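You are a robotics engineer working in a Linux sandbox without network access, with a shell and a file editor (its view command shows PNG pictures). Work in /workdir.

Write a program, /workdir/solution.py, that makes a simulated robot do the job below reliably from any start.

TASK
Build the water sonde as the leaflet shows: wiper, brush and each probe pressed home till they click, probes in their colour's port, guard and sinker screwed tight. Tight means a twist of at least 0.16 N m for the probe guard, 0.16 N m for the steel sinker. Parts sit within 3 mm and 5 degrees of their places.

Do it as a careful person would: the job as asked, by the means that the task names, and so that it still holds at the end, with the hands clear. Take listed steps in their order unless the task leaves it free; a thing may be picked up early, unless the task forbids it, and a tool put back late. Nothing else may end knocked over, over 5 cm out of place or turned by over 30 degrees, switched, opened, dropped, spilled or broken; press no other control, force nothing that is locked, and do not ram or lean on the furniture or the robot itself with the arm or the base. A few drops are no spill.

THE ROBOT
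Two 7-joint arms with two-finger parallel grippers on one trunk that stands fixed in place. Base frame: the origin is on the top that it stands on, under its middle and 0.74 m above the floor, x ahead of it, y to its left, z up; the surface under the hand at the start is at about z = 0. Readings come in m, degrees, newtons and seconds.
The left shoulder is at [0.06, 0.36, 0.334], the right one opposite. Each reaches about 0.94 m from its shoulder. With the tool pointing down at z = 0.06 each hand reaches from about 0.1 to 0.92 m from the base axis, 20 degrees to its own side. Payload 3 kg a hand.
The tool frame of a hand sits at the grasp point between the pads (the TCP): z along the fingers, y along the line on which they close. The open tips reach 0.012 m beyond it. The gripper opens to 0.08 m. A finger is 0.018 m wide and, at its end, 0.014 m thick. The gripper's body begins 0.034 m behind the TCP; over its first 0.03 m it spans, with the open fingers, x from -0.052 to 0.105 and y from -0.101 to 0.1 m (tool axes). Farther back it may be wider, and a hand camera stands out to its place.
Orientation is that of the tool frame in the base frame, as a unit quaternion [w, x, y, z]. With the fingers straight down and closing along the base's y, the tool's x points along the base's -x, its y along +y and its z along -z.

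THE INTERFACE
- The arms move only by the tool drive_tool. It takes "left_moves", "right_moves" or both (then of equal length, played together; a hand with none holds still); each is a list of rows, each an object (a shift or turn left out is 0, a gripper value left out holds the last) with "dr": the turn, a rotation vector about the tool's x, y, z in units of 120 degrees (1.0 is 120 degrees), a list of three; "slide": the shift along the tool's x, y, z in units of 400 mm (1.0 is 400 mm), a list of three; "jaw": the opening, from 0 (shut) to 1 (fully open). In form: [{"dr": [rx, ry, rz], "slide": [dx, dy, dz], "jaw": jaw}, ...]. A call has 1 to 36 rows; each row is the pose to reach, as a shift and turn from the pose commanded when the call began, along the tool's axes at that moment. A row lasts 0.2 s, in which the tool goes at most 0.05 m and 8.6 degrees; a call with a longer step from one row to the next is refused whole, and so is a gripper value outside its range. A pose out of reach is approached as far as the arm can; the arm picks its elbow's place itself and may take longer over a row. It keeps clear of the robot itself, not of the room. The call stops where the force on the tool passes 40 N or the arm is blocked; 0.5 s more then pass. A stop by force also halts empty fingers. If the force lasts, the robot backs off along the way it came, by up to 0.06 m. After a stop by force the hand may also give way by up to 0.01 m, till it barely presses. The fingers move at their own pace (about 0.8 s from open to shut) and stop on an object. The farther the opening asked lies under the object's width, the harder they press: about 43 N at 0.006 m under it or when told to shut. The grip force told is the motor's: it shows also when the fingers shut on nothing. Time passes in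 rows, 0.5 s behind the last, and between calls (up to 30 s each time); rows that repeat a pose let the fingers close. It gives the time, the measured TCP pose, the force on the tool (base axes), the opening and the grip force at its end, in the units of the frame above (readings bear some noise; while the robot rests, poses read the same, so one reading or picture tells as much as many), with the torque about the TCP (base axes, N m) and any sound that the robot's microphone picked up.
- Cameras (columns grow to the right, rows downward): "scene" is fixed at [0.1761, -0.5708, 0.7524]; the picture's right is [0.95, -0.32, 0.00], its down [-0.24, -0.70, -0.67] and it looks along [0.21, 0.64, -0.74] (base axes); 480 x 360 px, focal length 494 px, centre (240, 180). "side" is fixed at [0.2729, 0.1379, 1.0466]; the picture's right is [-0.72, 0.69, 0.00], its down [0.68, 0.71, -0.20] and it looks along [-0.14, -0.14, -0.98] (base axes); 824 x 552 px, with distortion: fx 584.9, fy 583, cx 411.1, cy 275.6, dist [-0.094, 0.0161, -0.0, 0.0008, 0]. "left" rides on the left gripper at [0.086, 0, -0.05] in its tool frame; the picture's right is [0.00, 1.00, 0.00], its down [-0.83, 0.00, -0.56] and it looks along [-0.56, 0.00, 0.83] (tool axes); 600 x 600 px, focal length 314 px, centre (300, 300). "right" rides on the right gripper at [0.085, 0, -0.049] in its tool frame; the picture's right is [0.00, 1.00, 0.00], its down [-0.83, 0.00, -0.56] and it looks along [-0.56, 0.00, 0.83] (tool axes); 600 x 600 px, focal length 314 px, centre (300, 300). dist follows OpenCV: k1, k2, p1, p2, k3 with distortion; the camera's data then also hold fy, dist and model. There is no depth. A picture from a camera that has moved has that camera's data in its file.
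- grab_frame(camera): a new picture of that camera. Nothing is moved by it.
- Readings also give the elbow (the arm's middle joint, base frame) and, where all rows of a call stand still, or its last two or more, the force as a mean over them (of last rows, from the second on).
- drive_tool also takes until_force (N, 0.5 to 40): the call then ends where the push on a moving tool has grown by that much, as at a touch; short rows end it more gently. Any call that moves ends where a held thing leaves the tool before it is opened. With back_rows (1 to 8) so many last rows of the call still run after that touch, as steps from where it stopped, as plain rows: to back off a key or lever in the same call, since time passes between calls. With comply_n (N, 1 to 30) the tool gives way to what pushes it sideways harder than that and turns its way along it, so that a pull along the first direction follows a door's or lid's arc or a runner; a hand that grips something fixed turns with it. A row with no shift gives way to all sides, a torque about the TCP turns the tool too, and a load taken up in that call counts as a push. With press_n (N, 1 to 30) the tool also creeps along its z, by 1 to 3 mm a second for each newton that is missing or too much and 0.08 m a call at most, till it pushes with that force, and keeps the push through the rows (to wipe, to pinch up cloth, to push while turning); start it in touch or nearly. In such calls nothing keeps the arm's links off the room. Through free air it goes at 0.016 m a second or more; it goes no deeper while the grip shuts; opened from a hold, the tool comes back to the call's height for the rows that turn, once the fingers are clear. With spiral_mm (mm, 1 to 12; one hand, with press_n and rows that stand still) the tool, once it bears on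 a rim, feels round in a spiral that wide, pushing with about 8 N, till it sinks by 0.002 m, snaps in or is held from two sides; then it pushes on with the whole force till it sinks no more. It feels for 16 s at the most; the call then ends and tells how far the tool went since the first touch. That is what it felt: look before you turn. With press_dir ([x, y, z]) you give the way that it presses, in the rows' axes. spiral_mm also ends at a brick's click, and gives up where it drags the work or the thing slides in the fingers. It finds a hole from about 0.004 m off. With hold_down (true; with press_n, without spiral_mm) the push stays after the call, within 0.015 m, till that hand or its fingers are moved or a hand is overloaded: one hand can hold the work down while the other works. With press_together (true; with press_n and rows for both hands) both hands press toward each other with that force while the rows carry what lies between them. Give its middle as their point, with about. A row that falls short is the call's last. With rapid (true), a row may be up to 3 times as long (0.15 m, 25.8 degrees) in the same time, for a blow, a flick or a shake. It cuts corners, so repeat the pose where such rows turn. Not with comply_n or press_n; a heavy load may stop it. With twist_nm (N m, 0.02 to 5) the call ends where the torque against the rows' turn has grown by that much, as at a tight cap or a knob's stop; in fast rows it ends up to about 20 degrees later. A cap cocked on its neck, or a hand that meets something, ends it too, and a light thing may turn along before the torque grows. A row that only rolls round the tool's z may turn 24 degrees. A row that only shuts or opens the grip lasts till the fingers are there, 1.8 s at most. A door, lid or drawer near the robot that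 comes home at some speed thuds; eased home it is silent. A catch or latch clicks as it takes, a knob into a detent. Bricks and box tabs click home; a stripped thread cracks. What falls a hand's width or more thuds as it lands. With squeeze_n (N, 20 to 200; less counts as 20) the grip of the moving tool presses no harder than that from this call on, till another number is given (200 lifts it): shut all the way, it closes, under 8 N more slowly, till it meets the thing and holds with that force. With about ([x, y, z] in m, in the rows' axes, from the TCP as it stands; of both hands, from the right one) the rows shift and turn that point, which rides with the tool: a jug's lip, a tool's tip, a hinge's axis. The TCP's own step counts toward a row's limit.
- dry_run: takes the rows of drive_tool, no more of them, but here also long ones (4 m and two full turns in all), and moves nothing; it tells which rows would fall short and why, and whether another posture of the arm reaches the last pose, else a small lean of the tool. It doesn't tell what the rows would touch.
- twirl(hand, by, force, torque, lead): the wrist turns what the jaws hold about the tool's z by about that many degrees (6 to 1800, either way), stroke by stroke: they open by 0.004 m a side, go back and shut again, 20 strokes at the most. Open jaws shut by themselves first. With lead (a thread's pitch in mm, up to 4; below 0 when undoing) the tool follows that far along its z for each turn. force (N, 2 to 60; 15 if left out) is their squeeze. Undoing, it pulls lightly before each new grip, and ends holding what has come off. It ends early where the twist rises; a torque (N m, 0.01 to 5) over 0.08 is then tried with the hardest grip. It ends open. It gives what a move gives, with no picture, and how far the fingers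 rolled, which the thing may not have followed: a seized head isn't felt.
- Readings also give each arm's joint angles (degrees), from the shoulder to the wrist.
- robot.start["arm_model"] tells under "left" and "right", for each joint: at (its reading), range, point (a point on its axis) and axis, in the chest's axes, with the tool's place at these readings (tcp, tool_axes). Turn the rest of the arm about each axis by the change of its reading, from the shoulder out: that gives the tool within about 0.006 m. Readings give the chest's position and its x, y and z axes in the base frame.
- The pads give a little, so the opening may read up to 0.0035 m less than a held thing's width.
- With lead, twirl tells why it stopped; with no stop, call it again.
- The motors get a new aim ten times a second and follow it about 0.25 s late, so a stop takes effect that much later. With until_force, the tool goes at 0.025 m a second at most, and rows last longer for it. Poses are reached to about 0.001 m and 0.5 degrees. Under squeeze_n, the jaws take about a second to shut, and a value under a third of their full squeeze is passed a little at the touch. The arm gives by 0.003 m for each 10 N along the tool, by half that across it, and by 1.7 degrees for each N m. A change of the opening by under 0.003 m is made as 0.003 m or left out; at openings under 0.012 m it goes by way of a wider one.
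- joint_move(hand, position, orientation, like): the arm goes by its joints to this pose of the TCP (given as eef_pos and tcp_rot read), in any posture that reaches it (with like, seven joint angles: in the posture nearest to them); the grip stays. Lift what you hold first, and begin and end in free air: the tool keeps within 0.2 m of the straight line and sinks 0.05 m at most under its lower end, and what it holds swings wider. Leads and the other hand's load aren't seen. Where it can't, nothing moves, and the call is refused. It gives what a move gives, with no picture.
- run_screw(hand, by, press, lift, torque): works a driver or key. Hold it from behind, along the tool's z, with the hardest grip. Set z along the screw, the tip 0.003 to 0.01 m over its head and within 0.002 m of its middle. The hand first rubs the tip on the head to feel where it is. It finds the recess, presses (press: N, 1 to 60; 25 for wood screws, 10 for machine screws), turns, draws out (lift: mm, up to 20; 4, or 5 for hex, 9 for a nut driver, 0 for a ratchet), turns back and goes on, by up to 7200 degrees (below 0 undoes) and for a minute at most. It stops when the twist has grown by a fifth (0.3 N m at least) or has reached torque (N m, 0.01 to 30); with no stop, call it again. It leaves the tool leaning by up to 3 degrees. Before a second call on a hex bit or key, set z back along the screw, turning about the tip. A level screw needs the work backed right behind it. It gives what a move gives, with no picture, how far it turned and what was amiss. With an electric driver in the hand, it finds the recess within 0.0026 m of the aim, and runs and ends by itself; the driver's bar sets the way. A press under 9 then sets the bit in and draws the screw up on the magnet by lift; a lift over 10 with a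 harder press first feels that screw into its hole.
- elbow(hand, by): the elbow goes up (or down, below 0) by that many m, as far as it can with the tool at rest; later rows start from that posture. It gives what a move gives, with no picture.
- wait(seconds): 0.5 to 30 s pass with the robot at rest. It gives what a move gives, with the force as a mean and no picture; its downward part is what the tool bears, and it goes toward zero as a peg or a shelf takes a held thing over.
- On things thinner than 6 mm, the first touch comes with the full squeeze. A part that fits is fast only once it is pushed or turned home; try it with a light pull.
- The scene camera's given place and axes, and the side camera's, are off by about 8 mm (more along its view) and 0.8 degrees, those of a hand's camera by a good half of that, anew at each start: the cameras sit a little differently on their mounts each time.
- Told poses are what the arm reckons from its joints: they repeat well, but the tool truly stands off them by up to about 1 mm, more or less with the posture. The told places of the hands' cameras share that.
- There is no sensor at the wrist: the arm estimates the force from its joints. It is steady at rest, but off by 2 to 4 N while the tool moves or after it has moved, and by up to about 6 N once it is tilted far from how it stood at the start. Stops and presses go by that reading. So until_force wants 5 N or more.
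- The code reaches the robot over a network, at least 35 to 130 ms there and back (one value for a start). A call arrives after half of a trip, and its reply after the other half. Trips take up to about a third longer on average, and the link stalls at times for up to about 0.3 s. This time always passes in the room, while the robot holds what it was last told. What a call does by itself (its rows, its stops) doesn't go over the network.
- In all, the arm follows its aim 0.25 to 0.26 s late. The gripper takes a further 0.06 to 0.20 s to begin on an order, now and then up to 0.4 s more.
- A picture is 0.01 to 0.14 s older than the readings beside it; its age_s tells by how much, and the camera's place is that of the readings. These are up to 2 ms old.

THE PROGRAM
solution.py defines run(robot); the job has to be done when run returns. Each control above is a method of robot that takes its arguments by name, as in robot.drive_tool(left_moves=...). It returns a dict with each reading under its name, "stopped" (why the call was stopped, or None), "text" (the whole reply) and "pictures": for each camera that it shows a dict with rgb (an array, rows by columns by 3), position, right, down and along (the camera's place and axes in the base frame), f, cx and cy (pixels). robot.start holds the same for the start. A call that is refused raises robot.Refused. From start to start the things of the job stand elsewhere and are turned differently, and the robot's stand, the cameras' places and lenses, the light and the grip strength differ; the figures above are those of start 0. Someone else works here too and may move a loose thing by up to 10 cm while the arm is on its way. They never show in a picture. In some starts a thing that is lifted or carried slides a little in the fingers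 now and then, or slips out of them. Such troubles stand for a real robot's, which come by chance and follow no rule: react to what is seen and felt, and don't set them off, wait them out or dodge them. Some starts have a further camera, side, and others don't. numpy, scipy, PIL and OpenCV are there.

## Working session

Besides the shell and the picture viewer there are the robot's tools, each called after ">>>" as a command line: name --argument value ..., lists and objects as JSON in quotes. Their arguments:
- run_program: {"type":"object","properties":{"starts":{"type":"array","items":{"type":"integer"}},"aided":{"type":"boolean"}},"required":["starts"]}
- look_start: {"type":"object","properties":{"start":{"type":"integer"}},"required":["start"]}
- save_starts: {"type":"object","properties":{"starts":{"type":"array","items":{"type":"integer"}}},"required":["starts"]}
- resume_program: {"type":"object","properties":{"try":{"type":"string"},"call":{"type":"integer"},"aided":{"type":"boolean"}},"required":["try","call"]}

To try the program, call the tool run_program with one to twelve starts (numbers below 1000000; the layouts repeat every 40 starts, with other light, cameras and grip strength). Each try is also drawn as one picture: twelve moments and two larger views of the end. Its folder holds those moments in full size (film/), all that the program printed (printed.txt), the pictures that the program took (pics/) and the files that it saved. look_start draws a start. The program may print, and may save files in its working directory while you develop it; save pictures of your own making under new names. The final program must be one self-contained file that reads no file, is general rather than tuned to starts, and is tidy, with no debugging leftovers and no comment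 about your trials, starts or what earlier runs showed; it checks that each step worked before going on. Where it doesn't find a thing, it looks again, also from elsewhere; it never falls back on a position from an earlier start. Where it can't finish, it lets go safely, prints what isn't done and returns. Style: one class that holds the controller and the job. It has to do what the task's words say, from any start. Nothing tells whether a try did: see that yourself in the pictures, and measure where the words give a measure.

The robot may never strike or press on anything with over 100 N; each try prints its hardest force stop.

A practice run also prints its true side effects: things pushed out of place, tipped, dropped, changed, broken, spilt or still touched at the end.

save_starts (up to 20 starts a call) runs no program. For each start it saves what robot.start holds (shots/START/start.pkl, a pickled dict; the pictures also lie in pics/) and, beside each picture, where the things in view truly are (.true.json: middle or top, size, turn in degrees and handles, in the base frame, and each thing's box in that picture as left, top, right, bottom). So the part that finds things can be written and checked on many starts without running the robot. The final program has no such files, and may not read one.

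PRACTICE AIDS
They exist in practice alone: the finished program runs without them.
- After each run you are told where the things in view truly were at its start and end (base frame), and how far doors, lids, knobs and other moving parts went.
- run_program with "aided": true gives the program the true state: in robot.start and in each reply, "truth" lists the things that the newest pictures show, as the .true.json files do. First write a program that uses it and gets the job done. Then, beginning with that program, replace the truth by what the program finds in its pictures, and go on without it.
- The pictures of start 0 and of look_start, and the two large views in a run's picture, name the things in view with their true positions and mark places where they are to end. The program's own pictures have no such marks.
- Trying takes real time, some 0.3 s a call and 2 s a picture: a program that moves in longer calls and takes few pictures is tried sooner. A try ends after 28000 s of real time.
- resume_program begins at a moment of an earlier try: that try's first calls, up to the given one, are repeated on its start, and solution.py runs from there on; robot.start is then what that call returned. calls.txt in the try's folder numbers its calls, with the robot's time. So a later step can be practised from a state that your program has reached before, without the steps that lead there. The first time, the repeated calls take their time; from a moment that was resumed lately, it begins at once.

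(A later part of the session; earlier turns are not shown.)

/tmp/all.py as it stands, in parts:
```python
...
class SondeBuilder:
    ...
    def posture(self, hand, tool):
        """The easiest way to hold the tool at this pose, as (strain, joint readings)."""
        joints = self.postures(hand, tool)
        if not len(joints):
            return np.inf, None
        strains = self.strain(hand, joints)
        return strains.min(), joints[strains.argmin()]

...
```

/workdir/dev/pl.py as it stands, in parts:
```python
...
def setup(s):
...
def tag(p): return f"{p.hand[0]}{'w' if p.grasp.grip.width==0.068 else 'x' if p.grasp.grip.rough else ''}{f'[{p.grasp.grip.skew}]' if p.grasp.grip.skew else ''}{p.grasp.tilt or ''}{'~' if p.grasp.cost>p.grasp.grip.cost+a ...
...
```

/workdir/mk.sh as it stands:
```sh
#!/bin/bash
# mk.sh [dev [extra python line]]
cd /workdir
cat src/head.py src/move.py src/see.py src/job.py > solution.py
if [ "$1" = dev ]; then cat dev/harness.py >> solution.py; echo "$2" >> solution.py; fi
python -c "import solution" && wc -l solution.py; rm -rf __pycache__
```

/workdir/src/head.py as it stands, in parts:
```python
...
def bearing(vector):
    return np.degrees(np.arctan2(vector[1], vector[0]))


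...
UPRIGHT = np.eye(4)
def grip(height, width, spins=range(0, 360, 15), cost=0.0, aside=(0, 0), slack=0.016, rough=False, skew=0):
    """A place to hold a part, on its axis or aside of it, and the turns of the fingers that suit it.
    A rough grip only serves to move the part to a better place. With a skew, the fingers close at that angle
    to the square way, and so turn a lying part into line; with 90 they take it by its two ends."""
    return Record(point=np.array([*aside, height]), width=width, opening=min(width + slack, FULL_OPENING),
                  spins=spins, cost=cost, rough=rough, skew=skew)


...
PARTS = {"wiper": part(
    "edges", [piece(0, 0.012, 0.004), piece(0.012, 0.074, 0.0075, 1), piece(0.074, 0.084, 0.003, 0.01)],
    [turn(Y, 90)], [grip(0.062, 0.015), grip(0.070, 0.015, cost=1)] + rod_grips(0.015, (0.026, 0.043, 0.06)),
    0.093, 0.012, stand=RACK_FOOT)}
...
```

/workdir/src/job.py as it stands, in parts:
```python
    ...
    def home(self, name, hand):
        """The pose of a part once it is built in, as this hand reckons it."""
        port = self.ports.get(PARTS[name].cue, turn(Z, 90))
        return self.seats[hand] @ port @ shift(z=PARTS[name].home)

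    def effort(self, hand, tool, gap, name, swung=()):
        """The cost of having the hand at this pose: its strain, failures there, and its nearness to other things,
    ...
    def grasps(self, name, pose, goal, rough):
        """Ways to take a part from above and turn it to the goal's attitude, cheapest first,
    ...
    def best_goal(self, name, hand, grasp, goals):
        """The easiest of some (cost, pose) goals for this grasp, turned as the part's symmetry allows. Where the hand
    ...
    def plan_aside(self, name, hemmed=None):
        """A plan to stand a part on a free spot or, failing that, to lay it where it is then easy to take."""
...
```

```bash
cd /workdir; sed -n 1,310p src/job.py
```

```text
    # ---------------------------------------------------------------- finding the things

    def look_from(self, tool):
        self.travel(tool, FULL_OPENING)
        return self.look()

    def look_over(self, point, aside, height=0.33):
        """A picture of a place from a little to its side, with a calibrated hand that gets there easily."""
        span = {hand: norm(point[:2] - SHOULDERS[hand][:2]) for hand in self.seats}
        self.use(min(span, key=lambda hand: abs(span[hand] - 0.4) - 0.25 * (hand == self.hand)))
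        way = point[:2] - SHOULDERS[self.hand][:2]
        yaw = bearing(way)
        spot = place(shift(*SHOULDERS[self.hand][:2]) @ turn(Z, yaw), (np.clip(norm(way), 0.33, 0.62), aside, height))
        spot[X] = max(spot[X], 0.22)
        ahead = (point - spot)[:2] @ way / norm(way)
        return self.look_from(pointing(spot, yaw, np.clip(bearing((height, ahead)), -20, 20) - 10))

    def look_closely(self, name, point):
        """Pictures of a place from up to three sides, from near by and where little is in the way."""
        options, views, size = [], [], MODELS[name].pieces[-1].top
        for hand, yaw, distance in itertools.product(self.seats, range(0, 360, 20), np.array([0.12, 0.19, 0.26]) + size):
            tool = pointing(point, yaw) @ shift(*-place(self.mounts[hand], (0, 0, distance)))
            blocked = self.distance(np.linspace(point, place(tool, self.mounts[hand][:3, 3]), 20)[1:], (name,)) < 0.005
            cost = self.effort(hand, tool, FULL_OPENING, None) + 15 * distance + 4 * blocked.any()
            options.append(Record(cost=cost, hand=hand, yaw=yaw, tool=tool))
        while len(views) < 3 and options:
            best = min(options, key=lambda option: option.cost + 2 * (option.hand != self.hand))
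            if best.cost > WORST:
                break
            options = [option for option in options if abs(wrap(option.yaw - best.yaw)) > 70]
            with suppress(RuntimeError):
                self.use(best.hand)
                views.append(self.look_from(best.tool))
        return views

    def find_rings(self, views):
        """The five port rings by colour, from the view that shows them best; None if none shows them."""
        step, best = 0.0015, (0.3, None, None)
        radii = step * np.hypot(*np.mgrid[-22:23, -22:23])
        circle = np.uint8(np.abs(radii - PORT_CIRCLE) < 0.003)
        zones = [(radii > inner) & (radii < outer) for inner, outer in ((0.005, 0.008), (-1, 0.003), (0.01, 0.013))]
        ring = sum(weight * zone / zone.sum() for weight, zone in zip((0.5, -0.2, -0.3), zones))
        for view in views:
            points = self.grid(view.tool[:3, 3], 0.34, step, HEAD)
            pixels = self.project(view, points)
            layers = [cv2.filter2D(self.sample(self.cue(view, colour), pixels), -1, ring) for colour in COLOURS]
            evidence = np.min([cv2.dilate(layer, circle) for layer in layers], axis=0)
            if evidence.max() > best[0]:
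                best = evidence.max(), view, points[evidence > 0.9 * evidence.max()][0]
        _, view, centre = best
        found = {colour: self.find(f"{colour} ring", [view], centre, 0.045) for colour in COLOURS} if view else {}
        if found and all(rating > 0.15 for rating, _ in found.values()):
            return {colour: pose[:3, 3] for colour, (_, pose) in found.items()}
        return None

    def calibrate(self, rings):
        """Looks at the rings from all round, then solves for the camera's mount and the sonde's pose."""
        hand, centre = self.hand, np.mean(list(rings.values()), axis=0)
        angles = {colour: bearing(centre - ring) for colour, ring in rings.items()}
        yaw = np.degrees(np.angle(np.exp(5j * np.radians(list(angles.values()))).sum())) / 5
        ports = {colour: turn(Z, 72 * round((angle - yaw) / 72)) @ shift(-PORT_CIRCLE)
                 for colour, angle in angles.items()}
        values, sightings = np.r_[np.zeros(6), centre[:2], np.radians(yaw)], []

        def adopt(values):
            self.corrections[hand] = motion(values[:6])
            self.things["sonde"] = motion([*values[6:8], 0, 0, 0, values[8]])
            return {colour: place(self.things["sonde"] @ port, (0, 0, HEAD)) for colour, port in ports.items()}

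        def errors(values):
            rings = adopt(values)
            misses = [self.project(view, rings[colour]) - pixel for view, colour, pixel in sightings]
            return np.r_[np.ravel(misses), values[:3] / 0.012, values[3:6] / 0.025]

        for count, (roll, height, aside) in enumerate(2 * CALIBRATION, 1):
            rings, heading = adopt(values), bearing(centre - SHOULDERS[hand]) - roll * MIRROR[hand][6]
            view = self.look_from(pointing((*values[6:8], height), heading) @ shift(aside, aside))
            for colour, ring in rings.items():
                rating, pose = self.find(f"{colour} ring", [view], ring, 0.05)
                if rating > 0.5:
                    sightings.append((view, colour, self.project(view, pose[:3, 3])))
            values = least_squares(errors, values, x_scale=0.001, loss="soft_l1").x
            if count >= len(CALIBRATION) and len(sightings) >= 20 and np.median(np.abs(errors(values))) < 1.5:
                self.seats[hand], self.ports = self.things["sonde"], ports
                return

    def find_leaflet(self, views):
        """Notes the leaflet's easel, which the arms must keep away from."""
        poses = [shift(x, y) @ self.things["sonde"] @ MODELS["leaflet"].rests[0]
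                 for x in np.arange(0.08, 0.3, 0.04) for y in np.arange(-0.25, 0.26, 0.05)]
        pose = max(poses, key=lambda pose: self.rate("leaflet", pose, views))
        for _ in range(2):
            rating, pose = self.fit("leaflet", pose, views, 0.03)
        if rating > 0.2:
            self.things["leaflet"] = pose
            self.things["easel"] = pose @ inv(MODELS["leaflet"].rests[0]) @ shift(0.195)

    def find_rack(self, views, centre, radius):
        """Finds the probes that stand in the rack by their colours, and the wiper in the remaining cell."""
        names = [name for name in PARTS if name.endswith("probe") and name not in self.built]
        rating, anchor = self.find(names[-1], views, centre, radius, PARTS[names[-1]].rests[:1])
        if rating < SEEN:
            return
        racks = [shift(*anchor[:2, 3]) @ turn(Z, yaw) @ shift(*-cell[:2])
                 for cell in RACK_CELLS[:3] for yaw in range(0, 360, 3)]
        sleeves = np.array([place(rack, RACK_CELLS) for rack in racks]).reshape(-1, 1, 3)
        sleeves = sleeves + np.linspace((0, 0, 0.03), (0, 0, 0.06), 5)
        evidence = np.stack([sum(self.sample(self.cue(view, PARTS[name].cue), self.project(view, sleeves)).sum(axis=1)
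                                 for view in views).reshape(len(racks), -1) for name in names], axis=1)
        best = np.argmax([table[linear_sum_assignment(-table)].sum() for table in evidence])
        rack, cells = racks[best], list(linear_sum_assignment(-evidence[best])[1])
        found = {}
        for name, cell in zip(names, cells):
            rating, pose = self.fit(name, shift(*place(rack, RACK_CELLS[cell])), views, 0.004)
            if rating > 1.5 * SEEN:
                self.note(name, pose)
                found[cell] = complex(*pose[:2, 3])
        if len(found) > 2:
            seen, ideal = np.array(list(found.values())), RACK_CELLS[list(found)] @ (1, 1j, 0)
            yaw = np.angle(np.vdot(ideal - ideal.mean(), seen - seen.mean()))
            middle = np.mean(seen - ideal * np.exp(1j * yaw))
            self.things["rack"] = motion([middle.real, middle.imag, 0, 0, 0, yaw])
        if len(found) == len(COLOURS) and "wiper" not in self.built:
            pose = shift(*place(self.things["rack"], np.delete(RACK_CELLS, cells, axis=0)[0]))
            if self.rate("wiper", pose, views) > SEEN:
                self.note("wiper", pose)

    def note(self, name, pose):
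        self.things[name] = pose
        self.lost.discard(name)

    def recognise(self, name, views, centre, radius, least=SEEN):
        """Notes a part if the views show it within radius of the centre, lying in a way that is expected."""
        if name in RACKED:
            self.find_rack(views, centre, radius + 0.1)
            if name not in self.lost:
                least = self.rate(name, self.things[name], views) + 0.05
        rests = PARTS[name].rests[1:] if name in RACKED else self.rests[name]
        rating, pose = self.find(name, views, centre, radius, rests)
        if rating > least:
            self.note(name, pose)

    def survey(self):
        """Finds the sonde, calibrates each hand that reaches it, and finds everything round it."""
        views = []
        for hand, ahead in itertools.product(SHOULDERS, (0.27, 0.36)):
            if hand not in self.seats and (ahead == 0.27 or not self.seats and hand == "right"):
                self.use(hand)
                own = [self.look_from(pointing((ahead, y, 0.43), 0, -10)) for y in SURVEY[hand]]
                rings = self.find_rings(own)
                if rings and max(norm(ring - SHOULDERS[hand]) for ring in rings.values()) < 0.75:
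                    self.calibrate(rings)
                    views += own if hand in self.seats else []
        if not self.seats:
            raise RuntimeError("the sonde is not found")
        self.things["sonde"] = np.array([*self.seats.values()][-1])
        centre = self.things["sonde"][:3, 3]
        self.lost = set(PARTS)
        self.find_leaflet(views)
        self.find_rack(views, centre, WORKSPACE)
        for name in DELIVERED:
            self.recognise(name, views, centre, WORKSPACE)

    def examine(self, name):
        """Looks from near by at a part that may have fallen, and takes it as lost if that does not bear it out."""
        views = self.look_closely(name, self.middle(name))
        rating, pose = self.find_fallen(name, views, self.things[name]) if views else (0, None)
        self.lost.add(name)
        if rating > (2.5 if PARTS[name].cue in HUES else 1.5) * SEEN:
            self.note(name, pose)

    def locate(self, name):
        """Looks for a part where it was last, then in ever wider circles."""
        self.lost.add(name)
        sonde = self.things["sonde"][:3, 3]
        last = self.middle(name) if name in self.things else sonde
        places = [last, last] + [sonde + (x, y, 0) for x, y in ((0, -0.2), (0, 0.2), (-0.12, 0), (0.12, -0.3))]
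        for count, point in enumerate(places):
            views = [self.look_over(point, aside, 0.43 if count else 0.33) for aside in (-0.09, 0.09)]
            fallen = len(self.rests[name]) > 1
            self.recognise(name, views, point, 0.3 if count else 0.13, SEEN if fallen else 2 * SEEN)
            if name not in self.lost and (fallen or name in RACKED and self.things[name][Z, Z] < 0.9):
                self.examine(name)
            if name not in self.lost:
                self.cage_grips = self.grips_on_cage(views) if name == "guard" else []
                for other in set(self.things) & set(PARTS) - {name, *self.built, *RACKED}:
                    if norm(self.middle(other) - self.middle(name)) < 0.25:
                        self.recognise(other, views, self.middle(other), 0.12, 2 * SEEN)
                return
            self.rests[name] = PARTS[name].rests
        raise RuntimeError("it is not found")

    # ---------------------------------------------------------------- planning

    def home(self, name, hand):
        """The pose of a part once it is built in, as this hand reckons it."""
        port = self.ports.get(PARTS[name].cue, turn(Z, 90))
        return self.seats[hand] @ port @ shift(z=PARTS[name].home)

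    def effort(self, hand, tool, gap, name, swung=()):
        """The cost of having the hand at this pose: its strain, failures there, and its nearness to other things,
        also of points that it swings about. The lying guard rolls at a touch, so it gets a wider berth."""
        points = place(tool, np.vstack([PALM] + self.fingers(gap)))
        room = self.distance(points, (name,), KEEP_OUT[hand]).min() if points[:, Z].min() > SKIM / 2 else 0
        if name != "guard" and "guard" in self.things and self.things["guard"][Z, Z] < 0.9:
            cage = [(self.things["guard"], PARTS["guard"].pieces)]
            room = min(room, self.distance_to(cage, np.vstack([points, *swung])).min() - 0.005)
        if room < 0.001:
            return np.inf
        failures = sum(who == hand and max(np.divide(apart(tool, pose), (0.03, 40))) < 1 for who, pose in self.failures)
        brushes = sum(self.distance(corners, (name,)).min() < 0.002 for corners in swung)
        return self.posture(hand, tool)[0] + min(0.012 / room, 6) + 3 * failures + 5 * brushes

    def grips_on_cage(self, views):
        """Rough grips on the guard as it lies: on its bars, and on its rim if that faces up."""
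        pose = self.things["guard"]
        if pose[Z, Z] > 0.9:
            return []
        return [grip(height, 0.0125, (angle, angle + 180), 3, 0.038 * turn(Z, angle)[:2, X], rough=True)
                for angle in range(self.cage_roll(pose, views), 360, 60)
                for height in (0.04, 0.072)] + RIM_GRIPS * int(pose[Z, Z] < -0.5)

    def grasps(self, name, pose, goal, rough):
        """Ways to take a part from above and turn it to the goal's attitude, cheapest first,
        each with the tool's pose in the part's frame before the fingers shut (approach) and after (pose)."""
        model, found = PARTS[name], []
        holds = [hold for hold in model.grips + self.cage_grips * (name == "guard")
                 if (rough or not hold.rough) and (abs(pose[Z, X]) > 0.9 or not hold.skew)]
        for hold, tilt in itertools.product(holds, TILTS):
            fingers, in_cage = np.vstack(self.fingers(hold.opening)), name == "guard" and hold.rough
            outside = PALM if in_cage else np.vstack([PALM, fingers])
            for spin in set(np.mod(hold.spins, 360)):
                frame = shift(*hold.point) @ turn(Z, spin)
                tool = pose @ frame @ turn(X, hold.skew) @ turn(Y, 180 - tilt)
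                askew = abs(tool[Z, Y])
                if slant(tool) < 57 and askew < 0.6:
                    lift = np.clip(SKIM - place(tool, fingers)[:, Z].min(), 0, 0.009)
                    approach = inv(pose) @ shift(z=lift) @ tool
                    local = frame @ turn(X, -hold.skew * (abs(hold.skew) < 90)) @ inv(frame) @ approach
                    final = slant(self.rolled(name, goal, local) @ local)
                    room = self.distance_to([(UPRIGHT, model.pieces)], place(approach, outside)).min()
                    if final < 100 and room > 0.001:
                        found.append(Record(approach=approach, pose=local, tilt=tilt, grip=hold,
                                            cost=hold.cost + final / 12 + 5 * askew))
        return sorted(found, key=lambda grasp: grasp.cost)

    @staticmethod
    def rolled(name, pose, grasp):
        """A part's pose rolled about its axis, as its symmetry allows, so that the tool points down the most."""
        poses = pose @ turn(Z, np.arange(0, 360, PARTS[name].symmetry or 5))
        return poses[(poses @ grasp)[:, Z, Z].argmin()]

    def best_goal(self, name, hand, grasp, goals):
        """The easiest of some (cost, pose) goals for this grasp, turned as the part's symmetry allows. Where the hand
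        would be too low, a part that is only set down may be let go a little early."""
        model, options, fingers = PARTS[name], [], np.vstack(self.fingers(grasp.grip.width + 0.008))
        for cost, goal in goals:
            spins = range(0, 360, 30 if len(goals) > 1 else model.symmetry or 9)
            poses = goal @ turn(Z, np.array(spins)) if goal[Z, Z] > 0.9 else [self.rolled(name, goal, grasp.pose)]
            for tool in np.array(poses) @ grasp.pose:
                if place(tool, np.vstack([PALM, fingers]))[:, Z].min() < SKIM:
                    tool = min(tool @ turn(Y, 12), tool @ turn(Y, -12), key=slant)
                    tool = shift(z=np.clip(SKIM - place(tool, np.vstack([PALM, fingers]))[:, Z].min(), 0, 0.01)) @ tool
                effort = self.effort(hand, tool, grasp.grip.width + 0.006, name)
                options.append((cost + effort, tool @ inv(grasp.pose)))
        return min(options, key=first)

    def plan(self, name, goals=None):
        """The easiest hand and grasp to take a part to one of the goals, or else home; None if all are bad."""
        pose, best, goal_costs = self.things[name], Record(cost=WORST + len(self.failures), grasp=None), {}
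        if not goals and pose[Z, Z] < 0.9 and name not in RACKED:
            return None
        corners = corners_of(PARTS[name].pieces)
        grasps = self.grasps(name, pose, goals[0][1] if goals else UPRIGHT, rough=bool(goals))
        for grasp, hand in itertools.product(grasps, self.seats):
            if not goals and name == "guard" and grasp.tilt:
                continue
            cost, kind = grasp.cost + 0.7 * (hand != self.hand), (hand, id(grasp.grip), grasp.tilt)
            if cost + goal_costs.get(kind, 0) < best.cost:
                swung = [place(pose @ grasp.approach @ inv(grasp.pose), corners)] if grasp.grip.skew else []
                cost += self.effort(hand, pose @ grasp.approach, grasp.grip.opening, name, swung)
                if cost < best.cost and kind not in goal_costs:
                    goal_costs[kind] = self.best_goal(name, hand, grasp, goals or [(0, self.home(name, hand))])[0]
                if cost + goal_costs.get(kind, 0) < best.cost:
                    best = Record(cost=cost + goal_costs[kind], hand=hand, grasp=grasp, goals=goals)
        return best if best.grasp else None

    def free_spots(self, name, hemmed):
        """Bare places on the top near the sonde that a hand reaches well, away from the rack and any hemmed-in part."""
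        sonde = self.things["sonde"][:3, 3]
        points = self.grid(sonde, 0.26, 0.02, 0.02)
        room = self.distance(points.reshape(-1, 3), (name,)).reshape(points.shape[:2])
        span = np.min([np.abs(norm(points[..., :2] - SHOULDERS[hand][:2], axis=2) - 0.44)
                       for hand in self.seats], axis=0)
        rack = self.things.get("rack", shift(y=1))[:3, 3] - sonde
        usable = (room > 0.065) & ((points - sonde) @ rack < 0.5 * rack @ rack) & (points[..., X] > 0.18)
        if hemmed:
            usable &= norm(points - self.middle(hemmed), axis=2) > 0.2
        merit = np.float32(usable * (1 + np.minimum(room, 0.15) - np.maximum(span, 0.1) - span / 10))
        return [shift(*spot[:2]) for spot in self.peaks(merit, points, 1, 4)]

    def plan_aside(self, name, hemmed=None):
        """A plan to stand a part on a free spot or, failing that, to lay it where it is then easy to take."""
        spots, (upright, side, *_) = self.free_spots(name, hemmed), PARTS[name].rests
        plan = spots and name not in RACKED and self.plan(name, [(0, spot @ upright) for spot in spots])
        if plan and plan.cost < EASY + 3:
            return plan
        grasps = self.grasps(name, side, upright, rough=name == "brush")[:16]
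        goals = [(min(grasp.cost + self.effort(hand, pose @ grasp.approach, grasp.grip.opening, name)
```

```bash
cd /workdir; sed -n 311,620p src/job.py
```

```text
                      for grasp in grasps for hand in self.seats), pose)
                 for pose in (spot @ turn(Z, yaw) @ side for spot in spots for yaw in range(0, 360, 45))]
        goals = [(cost - min(map(first, goals)), pose) for cost, pose in goals if cost < WORST]
        laid = goals and self.plan(name, goals)
        return laid if laid and not (plan and plan.cost < laid.cost + 4) else plan

    # ---------------------------------------------------------------- handling the parts

    def pick(self, name, plan):
        """Looks at the part from above, takes it and lifts it. Until that has worked, the grasp counts as failed.
        From the first touch until it is set down, the part may come to lie in any way."""
        grasp, pose, hover = plan.grasp, self.things[name], HOVER * (3 if name == "guard" else 1)
        self.use(plan.hand)
        self.failures.append((self.hand, pose @ grasp.approach))
        self.lost.add(name)
        for _ in range(3):
            self.travel(shift(z=hover) @ pose @ grasp.approach, grasp.grip.opening, hover)
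            rating, seen = self.fit(name, pose, [self.look()], 0.005)
            error, pose = apart(pose @ grasp.approach, seen @ grasp.approach)[0], seen
            if rating < SEEN or error > 0.015:
                if len(self.failures) > 1:
                    self.rests[name] = PARTS[name].rests
                raise RuntimeError("it is not where it was")
            if error < 0.003:
                break
        self.things[name], self.rests[name] = pose, PARTS[name].rests
        if hover > HOVER:
            self.follow([shift(z=HOVER) @ pose @ grasp.approach])
        if any(self.reach(shift(z=height) @ pose @ grasp.approach, 8) for height in (0.03, 0)):
            raise RuntimeError("the hand met something on its way down")
        self.set_jaws(0)
        if not self.holds(grasp.grip):
            raise RuntimeError("the fingers missed it")
        self.failures.pop()
        offset = inv(self.tool()) @ self.things.pop(name) @ grasp.approach @ inv(grasp.pose)
        offset = shift(y=-place(offset, grasp.grip.point)[Y]) @ offset
        self.held = Record(name=name, pose=inv(offset), grip=grasp.grip, origin=pose, goals=plan.goals)
        self.follow([shift(z=0.02) @ self.tool()], [shift(z=HOVER) @ self.tool()])

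    def load(self):
        """The pose of the held part."""
        return self.tool() @ inv(self.held.pose)

    def let_go(self):
        """Opens the fingers a little round the held part and notes where it is."""
        self.note(self.held.name, self.load())
        width, self.held = self.held.grip.width, None
        self.set_jaws(width + 0.008)

    def check_hold(self):
        """Looks at the held part, and takes note if it has clearly slid in the fingers."""
        name, tool, views = self.held.name, self.tool(), [self.look()]
        freedoms = [1, 2, 5] if PARTS[name].symmetry else [1, 2]
        rating, pose = self.fit(name, self.load(), views, 0.003, tool, freedoms, 1000)
        if rating > max(SEEN, self.rate(name, self.load(), views) + 0.05):
            self.held.pose = inv(pose) @ tool

    def put_down(self):
        """Sets the held part down at one of its goals, or else where it was taken, and draws the hand off it.
        Each spot is tried once."""
        name, goals = self.held.name, self.held.goals or []
        cost, goal = self.best_goal(name, self.hand, self.held, [*goals, (WORST, self.held.origin)])
        if not np.isfinite(cost):
            raise RuntimeError("there is no place to put it down")
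        self.held.goals = [other for other in goals if norm(self.middle(name, other[1]) - self.middle(name, goal)) > 0.03]
        self.travel(shift(z=HOVER) @ goal @ self.held.pose, depth=HOVER)
        for _ in range(3):
            if self.load()[Z, 3] > goal[Z, 3] + 0.006:
                self.lower(self.tool()[Z, 3], 6)
        self.press(2, 3)
        self.let_go()
        self.lost.add(name)
        self.rests[name] = [min(PARTS[name].rests, key=lambda rest: abs(rest[Z, Z] - goal[Z, Z]))]
        back = self.tool() @ shift(z=-0.045)
        self.follow([back], [shift(z=HOVER) @ back])

    def make_room(self, name):
        """Moves the nearest loose part away from one that no hand gets at."""
        self.lost.add(name)
        spans = {other: norm(self.middle(other) - self.middle(name)) for other in DELIVERED
                 if other in self.things and other not in (name, *self.built)}
        for other in sorted(spans, key=spans.get):
            if spans[other] < 0.19:
                self.locate(other)
                plan = self.plan_aside(other, name)
                if plan:
                    self.pick(other, plan)
                    return self.put_down()
        raise RuntimeError("there is no way to take it")

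    def fetch(self, name):
        """Takes a part so that it can be built in, first standing it up or moving it to a better place."""
        for moves in range(6):
            for other in DELIVERED:
                if other in self.lost and other != name:
                    with suppress(RuntimeError):
                        self.locate(other)
            if name in self.lost or name not in RACKED:
                self.locate(name)
            plan = self.plan(name)
            in_rack = name in RACKED and self.things[name][Z, Z] > 0.9
            aside = None if plan and (in_rack or plan.cost < EASY + 4 * moves) else self.plan_aside(name)
            if plan and not (aside and aside.cost + 3 < plan.cost):
                return self.pick(name, plan)
            if aside:
                self.pick(name, aside)
                self.put_down()
            else:
                self.make_room(name)
        raise RuntimeError("it does not come to lie well")

    def height_over_home(self):
        return self.load()[Z, 3] - PARTS[self.held.name].home

    def offer(self):
        """Carries the held part over its seat and lowers it until it touches."""
        name = self.held.name
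        cost, goal = self.best_goal(name, self.hand, self.held, [(0, self.home(name, self.hand))])
        if cost > WORST + len(self.failures):
            raise RuntimeError("its seat cannot be reached with this grasp")
        top = max([HEAD] + [PARTS[other].home + PARTS[other].pieces[-1].top for other in self.built]) - goal[Z, 3]
        self.travel(shift(z=top + 0.025) @ goal @ self.held.pose, depth=top + 0.025)
        if name not in RACKED:
            self.check_hold()
        self.clicked = False
        if self.held.origin[Z, Z] < 0.9:
            self.refused.append(self.held.origin[:3, Z])
        for height in sorted({top + 0.008, PARTS[name].entry + 0.008, -0.004}, reverse=True):
            if self.height_over_home() > height + 0.004 and self.reach(shift(z=height) @ goal @ self.held.pose):
                return

    def push_harder(self):
        """Takes the sideways load off a part that is pressed in its seat, and pushes on in small steps."""
        for _ in range(6):
            force = self.read("force")
            if self.clicked or self.drive([self.change_to(shift(*0.00015 * force[:2], -0.001) @ self.tool())]):
                return

    def sinks_in(self):
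        """Whether the offered part is in its seat, or goes in under a light push."""
        rim = PARTS[self.held.name].entry - 0.003
        if self.height_over_home() > rim:
            self.press(12, 4)
        return self.height_over_home() < rim or self.clicked

    def feel_for_seat(self):
        """Looks how a part that stands on a rim sits in the fingers, then taps round until it sinks in.
        A long part gets out of place mostly by turning between the pads, so its foot is swung about the grip."""
        name, entry = self.held.name, PARTS[self.held.name].entry
        aim = shift(z=entry - self.height_over_home()) @ self.load()
        rating, seen = self.fit(name, aim, [self.look()], 0.003, self.tool(), [1, 4])
        likeliest = inv(seen if rating > SEEN and name.endswith("probe") else aim) @ self.tool()
        start = aim @ likeliest
        lever = start[Z, 3] - aim[Z, 3] if name in RACKED else 1.0
        pivot = shift(*aim[:3, 3] + (0, 0, lever)) @ turn(Z, bearing(start[:2, Y]) - 90)
        for along, across in TAPS:
            tool = pivot @ shift(y=across) @ turn(Y, np.degrees(along / lever)) @ inv(pivot) @ start
            self.held.pose = inv(aim) @ tool
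            self.rise(start[Z, 3] + 0.008)
            self.follow([shift(z=0.005) @ tool])
            self.lower(entry + 0.008)
            if self.sinks_in():
                return
        self.held.pose = likeliest
        raise RuntimeError("it did not find its seat")

    def click_home(self):
        """Presses the offered part into its seat until it clicks."""
        if not self.sinks_in():
            self.feel_for_seat()
        self.press(30, 8)
        self.push_harder()
        self.press(2, 6)
        if not self.clicked or self.height_over_home() > 0.008:
            raise RuntimeError("it did not click home")

    def straighten(self, name, grasp):
        """Takes up the play of the wiper's shaft, so that the brush sits square over the sonde's middle."""
        for _ in range(4):
            rating, seen = self.fit(name, self.things[name], [self.look()], 0.004)
            goal = self.home(name, self.hand)
            goal = min(goal, goal @ turn(Z, 180), key=lambda pose: apart(pose, seen)[1])
            self.things[name] = seen
            if rating < SEEN or max(np.divide(apart(seen, goal), (0.0013, 2))) < 1:
                return
            self.set_jaws(grasp.grip.opening)
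            if not any(self.reach(shift(z=height) @ seen @ grasp.pose) for height in (0.02, 0.001)):
                self.set_jaws(0)
                self.reach(shift(z=0.001) @ goal @ grasp.pose)
                self.set_jaws(grasp.grip.opening)
            self.rise(self.tool()[Z, 3] + HOVER)

    def start_thread(self):
        """Feels for the thread until the offered part holds on to it under a light pull."""
        for attempt in range(4):
            if attempt:
                self.lower(self.height_over_home() + 0.002)
                self.press(10, 4, spiral_mm=4)
            self.press(2, 3)
            if self.lower(-0.006, 8):
                return self.press(2, 4)
        raise RuntimeError("it did not find its thread")

    def take_for_stroke(self, name, turned):
        """Winds the open hand back and grips the part on its thread. Returns the roll that is left."""
        model, hold, (begin, end) = PARTS[name], PARTS[name].grips[0], STROKE[self.hand]
        self.set_jaws(hold.opening)
        self.roll((begin - self.read("joint angles")[6]) * MIRROR[self.hand][6])
        point = place(self.home(name, self.hand), hold.point + (0, 0, model.lead * max(THREAD_TURNS - turned / 360, 0)))
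        self.follow([pointing(point, bearing(self.tool()[:2, Y]) - 90)])
        self.set_jaws(0)
        if not self.holds(hold):
            self.lost.add(name)
            raise RuntimeError("it is not on its thread")
        return abs(end - self.read("joint angles")[6])

    def screw_tight(self, name):
        """Turns the part down its thread until it twice resists a twist well above the one asked for."""
        model, hold = PARTS[name], PARTS[name].grips[0]
        point = place(self.home(name, self.hand), hold.point + (0, 0, THREAD_TURNS * model.lead))
        if self.tool()[Z, Z] > -0.999 or norm(self.tool()[:3, 3] - point) > 0.01:
            self.rise(self.tool()[Z, 3] + HOVER)
            self.travel(pointing(point + (0, 0, HOVER), bearing(point - SHOULDERS[self.hand])), FULL_OPENING, HOVER)
            self.lower(HOVER, 8)
        turned, left, resisted = 0.0, 0.0, False
        while turned < 360 * (THREAD_TURNS + 2):
            if left < 15 or resisted:
                left = self.take_for_stroke(name, turned)
            free = 360 * THREAD_TURNS - 70 - turned
            fast = free > 15 and not resisted
            went, stopped = self.roll(min(left, free) if fast else left, 23 if fast else 4, model.lead, twist_nm=TWIST)
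            if stopped and resisted and went < 20:
                return self.set_jaws(hold.opening)
            turned, left, resisted = turned + went, left - went, bool(stopped)
        raise RuntimeError("it does not get tight")

    def recover(self):
        """Frees the hand after a trouble and lifts it clear."""
        if self.held and not self.holds(self.held.grip):
            name = self.held.name
            self.let_go()
            self.lost.add(name)
        elif not self.held and self.read("grasp_force") > 5:
            self.set_jaws(self.read("finger_gap") + 0.012)
        self.rise(min(self.tool()[Z, 3] + 0.1, HIGH))
        if self.held:
            self.put_down()

    def build_in(self, name):
        """One step of the leaflet, begun again from where things are if something goes wrong."""
        seated, trouble, self.failures, self.refused = False, None, [], []
        for _ in range(ATTEMPTS):
            if self.bumps > 2:
                break
            try:
                if trouble:
                    self.recover()
                if not seated or name in self.lost:
                    self.fetch(name)
                    self.offer()
                    self.start_thread() if PARTS[name].lead else self.click_home()
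                    seated = self.held
                    self.let_go()
                if PARTS[name].lead:
                    self.screw_tight(name)
                self.things[name] = shift(z=PARTS[name].home - self.things[name][Z, 3]) @ self.things[name]
                self.rise(self.tool()[Z, 3] + HOVER)
                if PARTS[name].symmetry:
                    self.straighten(name, seated)
                return self.built.append(name)
            except self.troubles as error:
                trouble = f"{name}: {error}"
                print("Trouble with the", trouble)
        raise RuntimeError(trouble)

    def withdraw(self):
        """Sets down what is still held and takes the hand away."""
        try:
            if self.held and self.holds(self.held.grip):
                self.rise(self.tool()[Z, 3] + HOVER)
                self.put_down()
            self.rise(HIGH)
        except self.troubles as error:
            print("Trouble in withdrawing:", error)

    def work(self):
        try:
            self.survey()
            for name in PARTS:
                self.build_in(name)
            print("The sonde is built.")
        except self.troubles as error:
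            print(f"Stopped ({error}). Not built in:", ", ".join(name for name in PARTS if name not in self.built))
        self.withdraw()


def run(robot):
    SondeBuilder(robot).work()
```

```bash
cd /workdir; cat dev/pl.py; cat dev/sv.py; cat dev/lg.sh; cat dev/harness.py; cat /tmp/py; ls /tmp/pl.txt; ls dev
```

```text
from fake import *
L=pickle.load(open('layouts.pkl','rb'))
def setup(s):
    d=pickle.load(open(f'/workdir/shots/{s}/start.pkl','rb')); b=SondeBuilder(Record(start=d,Refused=Refused)); b.hand='right'
    c=L[s]['sonde']; c=(0.24,-0.04) if c[0]<0.26 else (0.29,round(c[1]*20)/20); S=shift(*c); b.things['sonde']=S
    b.seats={h:S for h in SHOULDERS if norm(S[:2,3]-SHOULDERS[h][:2])<0.7}
    b.ports={k:turn(Z,a+180)@shift(-PORT_CIRCLE) for k,a in{'red':-108,'yellow':-36,'green':36,'blue':180,'purple':108}.items()}
    T={t['name']:t for t in L[s]['things'] if t['name']!='leaflet' or abs(t['centre'][1]-c[1])<0.3}
    w=T['wiper motor']; rack=shift(*w['centre'][:2])@turn(Z,w['yaw'])@shift(-0.05,0.025); b.things['rack']=rack
    for n,cell in zip(RACKED,((.05,-.025),(-.05,-.025),(.05,.025),(0,-.025),(0,.025),(-.05,.025))): b.things[n]=shift(*place(rack,(*cell,RACK_FOOT)))
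    if 'leaflet' in T: t=T['leaflet']; b.things['easel']=shift(*t['centre'][:2])@turn(Z,t['yaw']+90)@shift(0.098)
    else: b.things['easel']=shift(0.70,c[1])
    b.things['leaflet']=b.things['easel']@shift(-0.195)@MODELS['leaflet'].rests[0]
    t=T['wiper brush']; b.things['brush']=shift(*t['centre'][:2])@turn(Z,t['yaw'])
    t=T['probe guard']; b.things['guard']=true_guard(dict(t,yaw=t['yaw']+7.6)); b.things['sinker']=shift(*T['steel sinker']['centre'][:2])
    return b
ROLL=0
def tag(p): return f"{p.hand[0]}{'w' if p.grasp.grip.width==0.068 else 'x' if p.grasp.grip.rough else ''}{f'[{p.grasp.grip.skew}]' if p.grasp.grip.skew else ''}{p.grasp.tilt or ''}{'~' if p.grasp.cost>p.grasp.grip.cost+abs(p.grasp.tilt)/12+0.5 else ''}:{p.cost:.0f}"
def steps(b,n):
    txt=''
    for k in range(6):
        if n=='guard': b.cage_roll=lambda *a:ROLL; b.cage_grips=b.grips_on_cage([])
        p=b.plan(n)
        q=None if p and (n in RACKED and b.things[n][Z,Z]>.9 or p.cost<EASY+4*k) else b.plan_aside(n)
        if p and not(q and q.cost+3<p.cost): b.hand=p.hand; return txt+tag(p)
        m=n
        if not q:
            sp={o:norm(b.middle(o)-b.middle(n)) for o in DELIVERED if o not in (n,*b.built)}
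            for m in sorted(sp,key=sp.get):
                if sp[m]<0.19:
                    if m=='guard': b.cage_roll=lambda *a:ROLL; b.cage_grips=b.grips_on_cage([])
                    q=b.plan_aside(m,n)
                    if q: txt+=f'({m})'; break
        if not q: return txt+'FAIL'
        b.hand=q.hand; g=b.best_goal(m,q.hand,q.grasp,q.goals)[1]; r=PARTS[m].rests[int(g[Z,Z]<.9)]
        b.things[m]=min((shift(*b.middle(m,g)[:2])@turn(Z,y)@r for y in range(0,360,5)),key=lambda p:norm((p-g)[:3,X if m=='brush' else Z])); txt+=tag(q)+f"{'S' if g[Z,Z]>.9 else 'L'}>"
    return txt+'LOOP'
def sim(s,names=PARTS):
    b=setup(s); out=[]; t0=time.time()
    for n in PARTS:
        txt=steps(b,n) if n in names else ''
        b.things[n]=b.home(n,b.hand); b.built.append(n); out.append(txt)
    print(s,' '.join(out),f'{time.time()-t0:.0f}s',flush=True)
if __name__=='__main__':
    for s in map(int,sys.argv[1:]): sim(s,DELIVERED)
from fake import *
import fake,os,re
# offline check of the survey's perception on recorded tries
for d in sorted(sum((glob.glob(f'/workdir/runs/{a}*') for a in sys.argv[1:]),[])):
    S=sorted(glob.glob(d+'/state_*.pkl'),key=lambda p:int(re.findall(r'\d+',p)[-1]))
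    if not S: continue
    N=int(re.findall(r'\d+',S[0])[-1]); b=restored(S[0]); run=d.split('/')[-1]; rec=records(run); fake.LOG=open('/dev/null','w'); V=[]
    for n,(name,kw,r) in enumerate(rec[:N+1]):
        if isinstance(r,str): continue
        for t in r.get('truth') or []: b.robot.truth[t['name']]=t
        if name=='grab_frame' and kw['camera'] in b.seats:
            v=b.make_view(decode(r)['pictures'][kw['camera']],kw['camera'],0.08); v.n=n
            if v.tool[2,3]>0.4: V.append(v)
    b.things={'sonde':b.things['sonde']}; b.lost=set(PARTS); b.rests={n:[m.rests[DELIVERED.get(n,0)]] for n,m in PARTS.items()}; c=b.things['sonde'][:3,3]
    b.find_leaflet(V); b.find_rack(V,c,WORKSPACE)
    for n in DELIVERED: b.recognise(n,V,c,WORKSPACE)
    e=lambda n: norm(b.middle(n)-b.robot.truth[TRUE[n]]['centre'])*1e3 if n in b.things and TRUE[n] in b.robot.truth else -1
    print(run,b.lost or '',' '.join(f"{n[:2]}{e(n):.1f}" for n in PARTS),flush=True)
#!/bin/bash
# lg.sh run from [to]
sed -n "/===== $2/,/===== ${3:-zzz}/p" /workdir/runs/$1*/log.txt | sed "s/stopped in row/STOP row/; s/(the readings.*//; s/; the commanded.*//; s/(left hand)://; s/(right hand)://; s/the force on the tool changed.*/touch/; s/the torque grew.*/twist/; s/'//g; s/until_force/uf/" | cut -c1-${W:-190}


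# ======================================================================= development harness
import pickle, time, traceback
np.set_printoptions(precision=4, suppress=True, linewidth=220)
TRUE = {"wiper": "wiper motor", "red probe": "conductivity probe", "yellow probe": "oxygen probe", "green probe": "turbidity probe",
        "blue probe": "acidity probe", "purple probe": "nitrate probe", "brush": "wiper brush", "guard": "probe guard", "sinker": "steel sinker"}
LOG = None
def log(*a):
    if LOG: print(*a, file=LOG, flush=True)
    else: print(*a)

class Recorder:
    def __init__(s, robot):
        s.r, s.start, s.Refused, s.n, s.truth = robot, robot.start, robot.Refused, 0, {}
        s.f = open("rec.pkl", "wb"); s.save("start", {}, robot.start)
    def save(s, name, kw, reply):
        reply = dict(reply)
        for t in reply.get("truth") or []: s.truth[t["name"]] = t
        reply["pictures"] = {c: dict(p, rgb=cv2.imencode(".png", p["rgb"])[1]) for c, p in (reply.get("pictures") or {}).items() if c in SHOULDERS}
        pickle.dump((name, kw, reply), s.f); s.f.flush()
    def __getattr__(s, name):
        def call(**kw):
            s.n += 1
            try: l = getattr(s.r, name)(**kw)
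            except s.Refused as e:
                log(f"  #{s.n} {name} REFUSED {e}"); pickle.dump((name, kw, str(e)), s.f); raise
            s.save(name, kw, l)
            h = kw.get("hand") or ("left" if "left_moves" in kw else "right")
            if name in ("drive_tool", "joint_move", "elbow"):
                known = ("time", "left_", "right_", "chest", "left j", "right j", "stops so", "truth", "head pan")
                extra = [x[:200] for x in l["text"].split("\n") if not x.startswith(known)]
                opt = {k: v for k, v in kw.items() if not k.endswith("moves") and k not in ("press_dir", "hand", "position", "orientation", "like")}
                f = lambda k, d: " ".join(f"{v:.{d}f}" for v in l[h + k])
                log(f"  #{s.n} t{l['time']} {h[0]} {len(kw.get(h + '_moves', ''))or 'JM'} {opt or ''} p[{f('_eef_pos', 4)}] F[{f('_force', 0)}] Tz{l[h + '_wrist_torque'][2]:.2f} g{l[h + '_finger_gap']} q[{f('_joint angles', 0)}]", *extra)
            elif name == "dry_run" and "short" in l["text"]: log(f"  #{s.n} dry", l["text"][:300])
            return l
        return call

class Dev(SondeBuilder):
    def err(s, name, pose):
        t = s.robot.truth.get(TRUE.get(name))
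        if not t or pose is None: return ""
        e = (place(pose, (0, 0, PARTS[name].pieces[-1].top / 2)) - t["centre"]) * 1e3
        return f"err[{e[0]:.1f} {e[1]:.1f} {e[2]:.1f}] yaw {bearing(pose[:2, X] if pose[Z, Z] > .9 else pose[:2, Z]):.1f} true {t['yaw']} tilt {t['tilt']}"
    def look(s):
        v = super().look(); v.n = s.robot.n; return v
    def note(s, name, pose):
        super().note(name, pose); log("note", name, pose[:3, 3], s.err(name, pose))
    def fit(s, name, pose, views, reach, *a):
        r, p = super().fit(name, pose, views, reach, *a)
        if a or reach == 0.005 or reach == 0.004 and len(views) == 1 and name == 'brush': log("held" if a else "hover", name, f"#{views[0].n} r{r:.2f} d", (p - pose)[:3, 3].round(4) * 1e3, s.err(name, p))
        return r, p
    def find(s, name, views, *a):
        r, p = super().find(name, views, *a)
        if "ring" not in name: log("find", name, [v.n for v in views], f"r{r:.2f}", s.err(name, p))
        return r, p
    def calibrate(s, rings):
        super().calibrate(rings); c = s.corrections[s.hand]; p = s.things["sonde"]
        log("calib", s.hand, c[:3, 3].round(4) * 1e3, spin_of(c).round(2), "sonde", p[:2, 3], round(bearing(p[:2, X]), 2), {k: round(bearing(v[:2, 3])) for k, v in s.ports.items()})
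    def plan(s, name, goals=None):
        t = time.time(); p = super().plan(name, goals)
        log("plan", name, len(goals or ""), p and f"{p.hand} tilt {p.grasp.tilt} w {p.grasp.grip.width} skew {p.grasp.grip.skew} cost {p.cost:.1f}", f"{time.time() - t:.1f}s"); return p
    def recover(s):
        log("RECOVER"); super().recover()
    def build_in(s, name):
        if name in s.built: return
        log("=====", name, "after call", s.robot.n); pickle.dump(s.state(), open(f"state_{s.robot.n}.pkl", "wb")); super().build_in(name)
    def state(s):
        return {k: v for k, v in s.__dict__.items() if k not in ("robot", "reply", "troubles")}
    def survey(s):
        if STATE: return
        super().survey()
        if ONLY_SURVEY: print("lost", s.lost); raise RuntimeError("survey only")

ONLY_SURVEY, STATE, SCRIPT, DEBUG = False, None, None, False
def run(robot):
    global LOG
    LOG = open("log.txt", "w")
    if STATE:
        import base64
        q = np.r_[robot.start["left_joint angles"], robot.start["right_joint angles"]]; state = min(STATE, key=lambda s: norm(q - s[0]))[1]
        b = Dev.__new__(Dev); b.__dict__.update(pickle.loads(base64.b64decode(state)), robot=Recorder(robot), reply=robot.start, troubles=(RuntimeError, robot.Refused))
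        b.__dict__.setdefault("failures", []); b.bumps = 0; b.cage_grips = []; b.refused = []; b.__dict__.setdefault("rests", {n: [m.rests[DELIVERED.get(n, 0)]] for n, m in PARTS.items()})
    else: b = Dev(Recorder(robot))
    try: SCRIPT(b) if SCRIPT else b.work()
    except Exception: print(traceback.format_exc()[-900:])
    print("time", b.reply["time"])
#!/bin/bash
cd /workdir/dev; PYTHONPATH=.:$PYTHONPATH python "$@"
/tmp/pl.txt
ba.py
base.py
crop.py
drop.py
e1.py
ed.py
ex1.py
ex10.py
ex11.py
ex12.py
ex2.py
ex3.py
ex4.py
ex5.py
ex6.py
ex7.py
ex8.py
ex9.py
fake.py
grid.py
harness.py
hd.py
hp.py
kin.py
lay.py
layouts.pkl
lg.sh
mkstates.py
ov.py
ov2.py
pl.py
py
sl.py
sv.py
t1.py
t2.py
t3.py
t4.py
t5.py
t6.py
t7.py
t8.py
t9.py
tl.py
top.py
```

```bash
cd /workdir; ./mk.sh dev; (timeout 570 /tmp/py pl.py $(seq 0 2 38) > /tmp/pl_a.txt 2>&1 &); timeout 570 /tmp/py pl.py $(seq 1 2 39) > /tmp/pl_b.txt 2>&1; sleep 5; cat /tmp/pl_a.txt /tmp/pl_b.txt | sort -n
```

```text
1516 solution.py
0       l:5 l45:5S>l:2 l12:10 13s
1       lw12:7 r35:8S>r:1 l:4 8s
2       rw12:6 rx55:10S>l:2 l12:4 9s
3       r:7 r45:5S>l:2 l:2 6s
4       l:5 l35~:8S>l:1 l:3 5s
5       rw:6 l80:10S>l:1 l:2 6s
6       r-12:6 r45~:9S>l:2 l:17 18s
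7       r:5 l67~:10S>l:3 l:4 8s
8       l:5 lx-92:6L>r35:5S>l:2 l:4 11s
9       rw-25:7 r35:6S>r:4 r12:4 7s
10       r:5 r67:7S>r:2 l:4 6s
11       lw:8 rx45:9S>r:1 r:2 5s
12       rw:6 r55:6S>l:3 l12:3 6s
13       r:6 lx92:5L>l35:4S>l:1 r-12:8 10s
14       rw-25:7 r35:4S>r:4 r-12:4 6s
15       r:5 r-55~:8S>l:2 l:2 8s
16       l:6 r35:4S>l:2 l:3 5s
17       r:5 l80:9S>l:1 l:3 5s
18       lw:7 l80:9S>l:1 l:2 5s
19       rw12:6 lx92:6L>r35:5S>l:2 l:2 12s
20       l:5 r80~:11S>r:2 l25:6 10s
21       r:4 rx-45:8S>l:2 l:3 8s
22       lw25:16 r35:6S>l:2 l:3 18s
23       rw:6 rx45:10S>r:1 r-12:3 8s
24       r:4 rx-80:11S>r:1 l25:7 8s
25       l:5 l45~:9S>l:2 l:2 6s
26       rw:6 l35:6S>l:1 l:2 4s
27       l:6 r35:6S>r:2 l:3 8s
28       r:5 l45:6S>l:1 l:3 4s
29       lx:10S>l:5 lx92:6L>r35:5S>r:2 l:4 16s
30       rw-12:6 r67:7S>l:2 l25:5 5s
31       rw:6 l80~:11S>l:1 l:3 6s
32       r:5 l35~:7S>l:1 l:2 5s
33       rw12:6 lx-92:7L>r35:5S>r:2 r12:3 12s
34       l:5 l35:6S>l:1 l:3 6s
35       r:5 lx92:7L>r35:4S>r:2 r:3 9s
36       lw:7 r35:4S>l:2 l:3 4s
37       r:5 rx67:12S>r:1 l:3 8s
38       l:7 lx-35:8S>l:2 l12:3 11s
39       l:6 r35:4S>l:2 l:3 6s
```

```bash
cd /workdir; grep -E "^(6|22|13|29) " /tmp/pl.txt; timeout 500 /tmp/py sv.py 033
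```

```text
6       r-12:6 r45~:9S>l:2 r:10 13s
13       r:6 lx92:5L>l35:4S>l:1 r-12:8 12s
22       rx12:14S>rw:6 r35:5S>l:2 l:3 19s
29       rx:10S>rw12:6 lx92:7L>r35:5S>r:2 l:4 19s
033_start112  wi0.8 re0.4 ye1.3 gr1.0 bl1.2 pu0.8 br2.1 gu1.7 si1.4
033_start113  wi1.4 re1.6 ye0.5 gr1.2 bl0.9 pu2.1 br1.2 gu1.5 si1.0
033_start114  wi1.8 re0.9 ye0.9 gr0.6 bl2.3 pu1.7 br1.4 gu1.2 si0.9
033_start115  wi0.2 re0.9 ye0.3 gr1.0 bl1.0 pu1.0 br1.7 gu1.2 si1.8
033_start116  wi1.2 re0.7 ye0.5 gr0.5 bl0.4 pu1.8 br0.6 gu1.2 si1.5
033_start117  wi1.6 re0.7 ye1.4 gr0.7 bl1.2 pu1.7 br2.4 gu1.7 si2.6
033_start118  wi1.4 re0.8 ye1.5 gr1.2 bl0.9 pu1.2 br0.5 gu1.5 si0.7
033_start119  wi0.9 re1.1 ye0.9 gr0.2 bl2.0 pu0.6 br0.5 gu1.1 si2.4
033_start122  wi2.3 re2.2 ye1.2 gr1.5 bl1.7 pu1.9 br1.1 gu2.4 si1.1
033_start127  wi0.4 re1.0 ye0.3 gr0.9 bl0.2 pu0.6 br0.3 gu1.3 si0.3
033_start129  wi1.4 re1.4 ye1.4 gr1.6 bl1.5 pu1.2 br1.5 gu1.7 si2.2
033_start134  wi1.7 re1.2 ye2.1 gr1.4 bl1.7 pu1.6 br1.9 gu9.4 si2.0
```

```bash
cd /workdir; cat > /tmp/a.py <<'E'
from pl import *
for s,n in ((6,'sinker'),(22,'brush')):
    b=setup(s)
    for m in PARTS:
        if m==n: break
        b.things[m]=b.home(m,b.hand if b.hand in b.seats else list(b.seats)[0]); b.built.append(m)
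    print(s,n,b.things[n][:3,3],b.things['sonde'][:3,3],list(b.seats))
    pose=b.things[n]; out=[]
    for rough in (False,True):
        out=[]
        for g in b.grasps(n,pose,UPRIGHT,rough):
            for h in b.seats:
                e=b.effort(h,pose@g.approach,g.grip.opening,n)
                if e<40: out.append((g.cost+e,h,g.tilt,g.grip.width,g.cost,b.posture(h,pose@g.approach),bearing((pose@g.approach)[:2,X]),g))
        out.sort(key=first)
        for o in out[:6]: print(rough,np.round(o[0],1),o[1:4],round(o[4],1),round(o[5][0],1),o[5][1].round(),round(o[6]), 'home',round(b.best_goal(n,o[1],o[7],[(0,b.home(n,o[1]))])[0],1))
    p=b.plan_aside(n); print('aside',p and tag(p))
E
/tmp/py /tmp/a.py
```

```text
6 sinker [ 0.135 -0.025  0.   ] [ 0.24 -0.04  0.  ] ['left', 'right']
False 14.7 ('right', 0, 0.042) 0.0 12.4 [ 73.  18.  -0. 162. -18.  -0.  61.] -150 home 1.8
False 15.2 ('left', 0, 0.042) 0.0 9.2 [ 57.  23.  13. 152. -40.   8. -41.] 30 home 1.5
False 15.8 ('right', 0, 0.042) 1.5 11.9 [ 71.  17.   1. 162. -22.   1.  64.] -150 home 1.3
False 16.1 ('left', 0, 0.042) 0.0 13.8 [  30.   29.   36.  148.  -66.   18. -203.] -150 home 1.5
False 16.3 ('left', 0, 0.042) 1.5 8.8 [ 51.  22.  19. 151. -44.  10. -38.] 30 home 1.1
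False 16.7 ('left', 0, 0.042) 1.5 12.8 [  26.   29.   40.  148.  -66.   20. -203.] -150 home 1.1
True 14.7 ('right', 0, 0.042) 0.0 12.4 [ 73.  18.  -0. 162. -18.  -0.  61.] -150 home 1.8
True 14.9 ('right', 0, 0.042) 0.0 12.6 [ 74.  19.  -1. 162. -18.  -1.  61.] -150 home 1.9
True 15.2 ('left', 0, 0.042) 0.0 9.2 [ 57.  23.  13. 152. -40.   8. -41.] 30 home 1.5
True 15.3 ('left', 0, 0.042) 0.0 9.3 [ 58.  23.  12. 152. -40.   8. -41.] 30 home 1.7
True 15.8 ('right', 0, 0.042) 1.5 11.9 [ 71.  17.   1. 162. -22.   1.  64.] -150 home 1.3
True 16.1 ('left', 0, 0.042) 0.0 13.8 [  30.   29.   36.  148.  -66.   18. -203.] -150 home 1.5
aside rx:15
22 brush [ 0.208 -0.013  0.   ] [0.29 0.   0.  ] ['left', 'right']
False 13.4 ('left', 25, 0.068) 4.1 3.3 [  40.   26.   29.  144.  -78.   38. -203.] -163 home 2.1
False 15.8 ('right', 25, 0.068) 4.1 5.7 [  82.   22.  -16.  148. -111.   14. -200.] -163 home 2.1
True 13.1 ('right', 12, 0.013) 7.0 3.8 [ 99.  24. -27. 154. -19.   4. 106.] 167 home inf
True 13.2 ('right', 12, 0.013) 7.0 3.8 [ 99.  24. -27. 154. -19.   4. 106.] 167 home inf
True 13.4 ('left', 25, 0.068) 4.1 3.3 [  40.   26.   29.  144.  -78.   38. -203.] -163 home 2.1
True 13.4 ('left', 25, 0.068) 4.1 3.3 [  40.   26.   29.  144.  -78.   38. -203.] -163 home 2.1
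True 15.8 ('right', 25, 0.068) 4.1 5.7 [  82.   22.  -16.  148. -111.   14. -200.] -163 home 2.1
True 15.8 ('right', 25, 0.068) 4.1 5.7 [  82.   22.  -16.  148. -111.   14. -200.] -163 home 2.1
aside rx12:14
```

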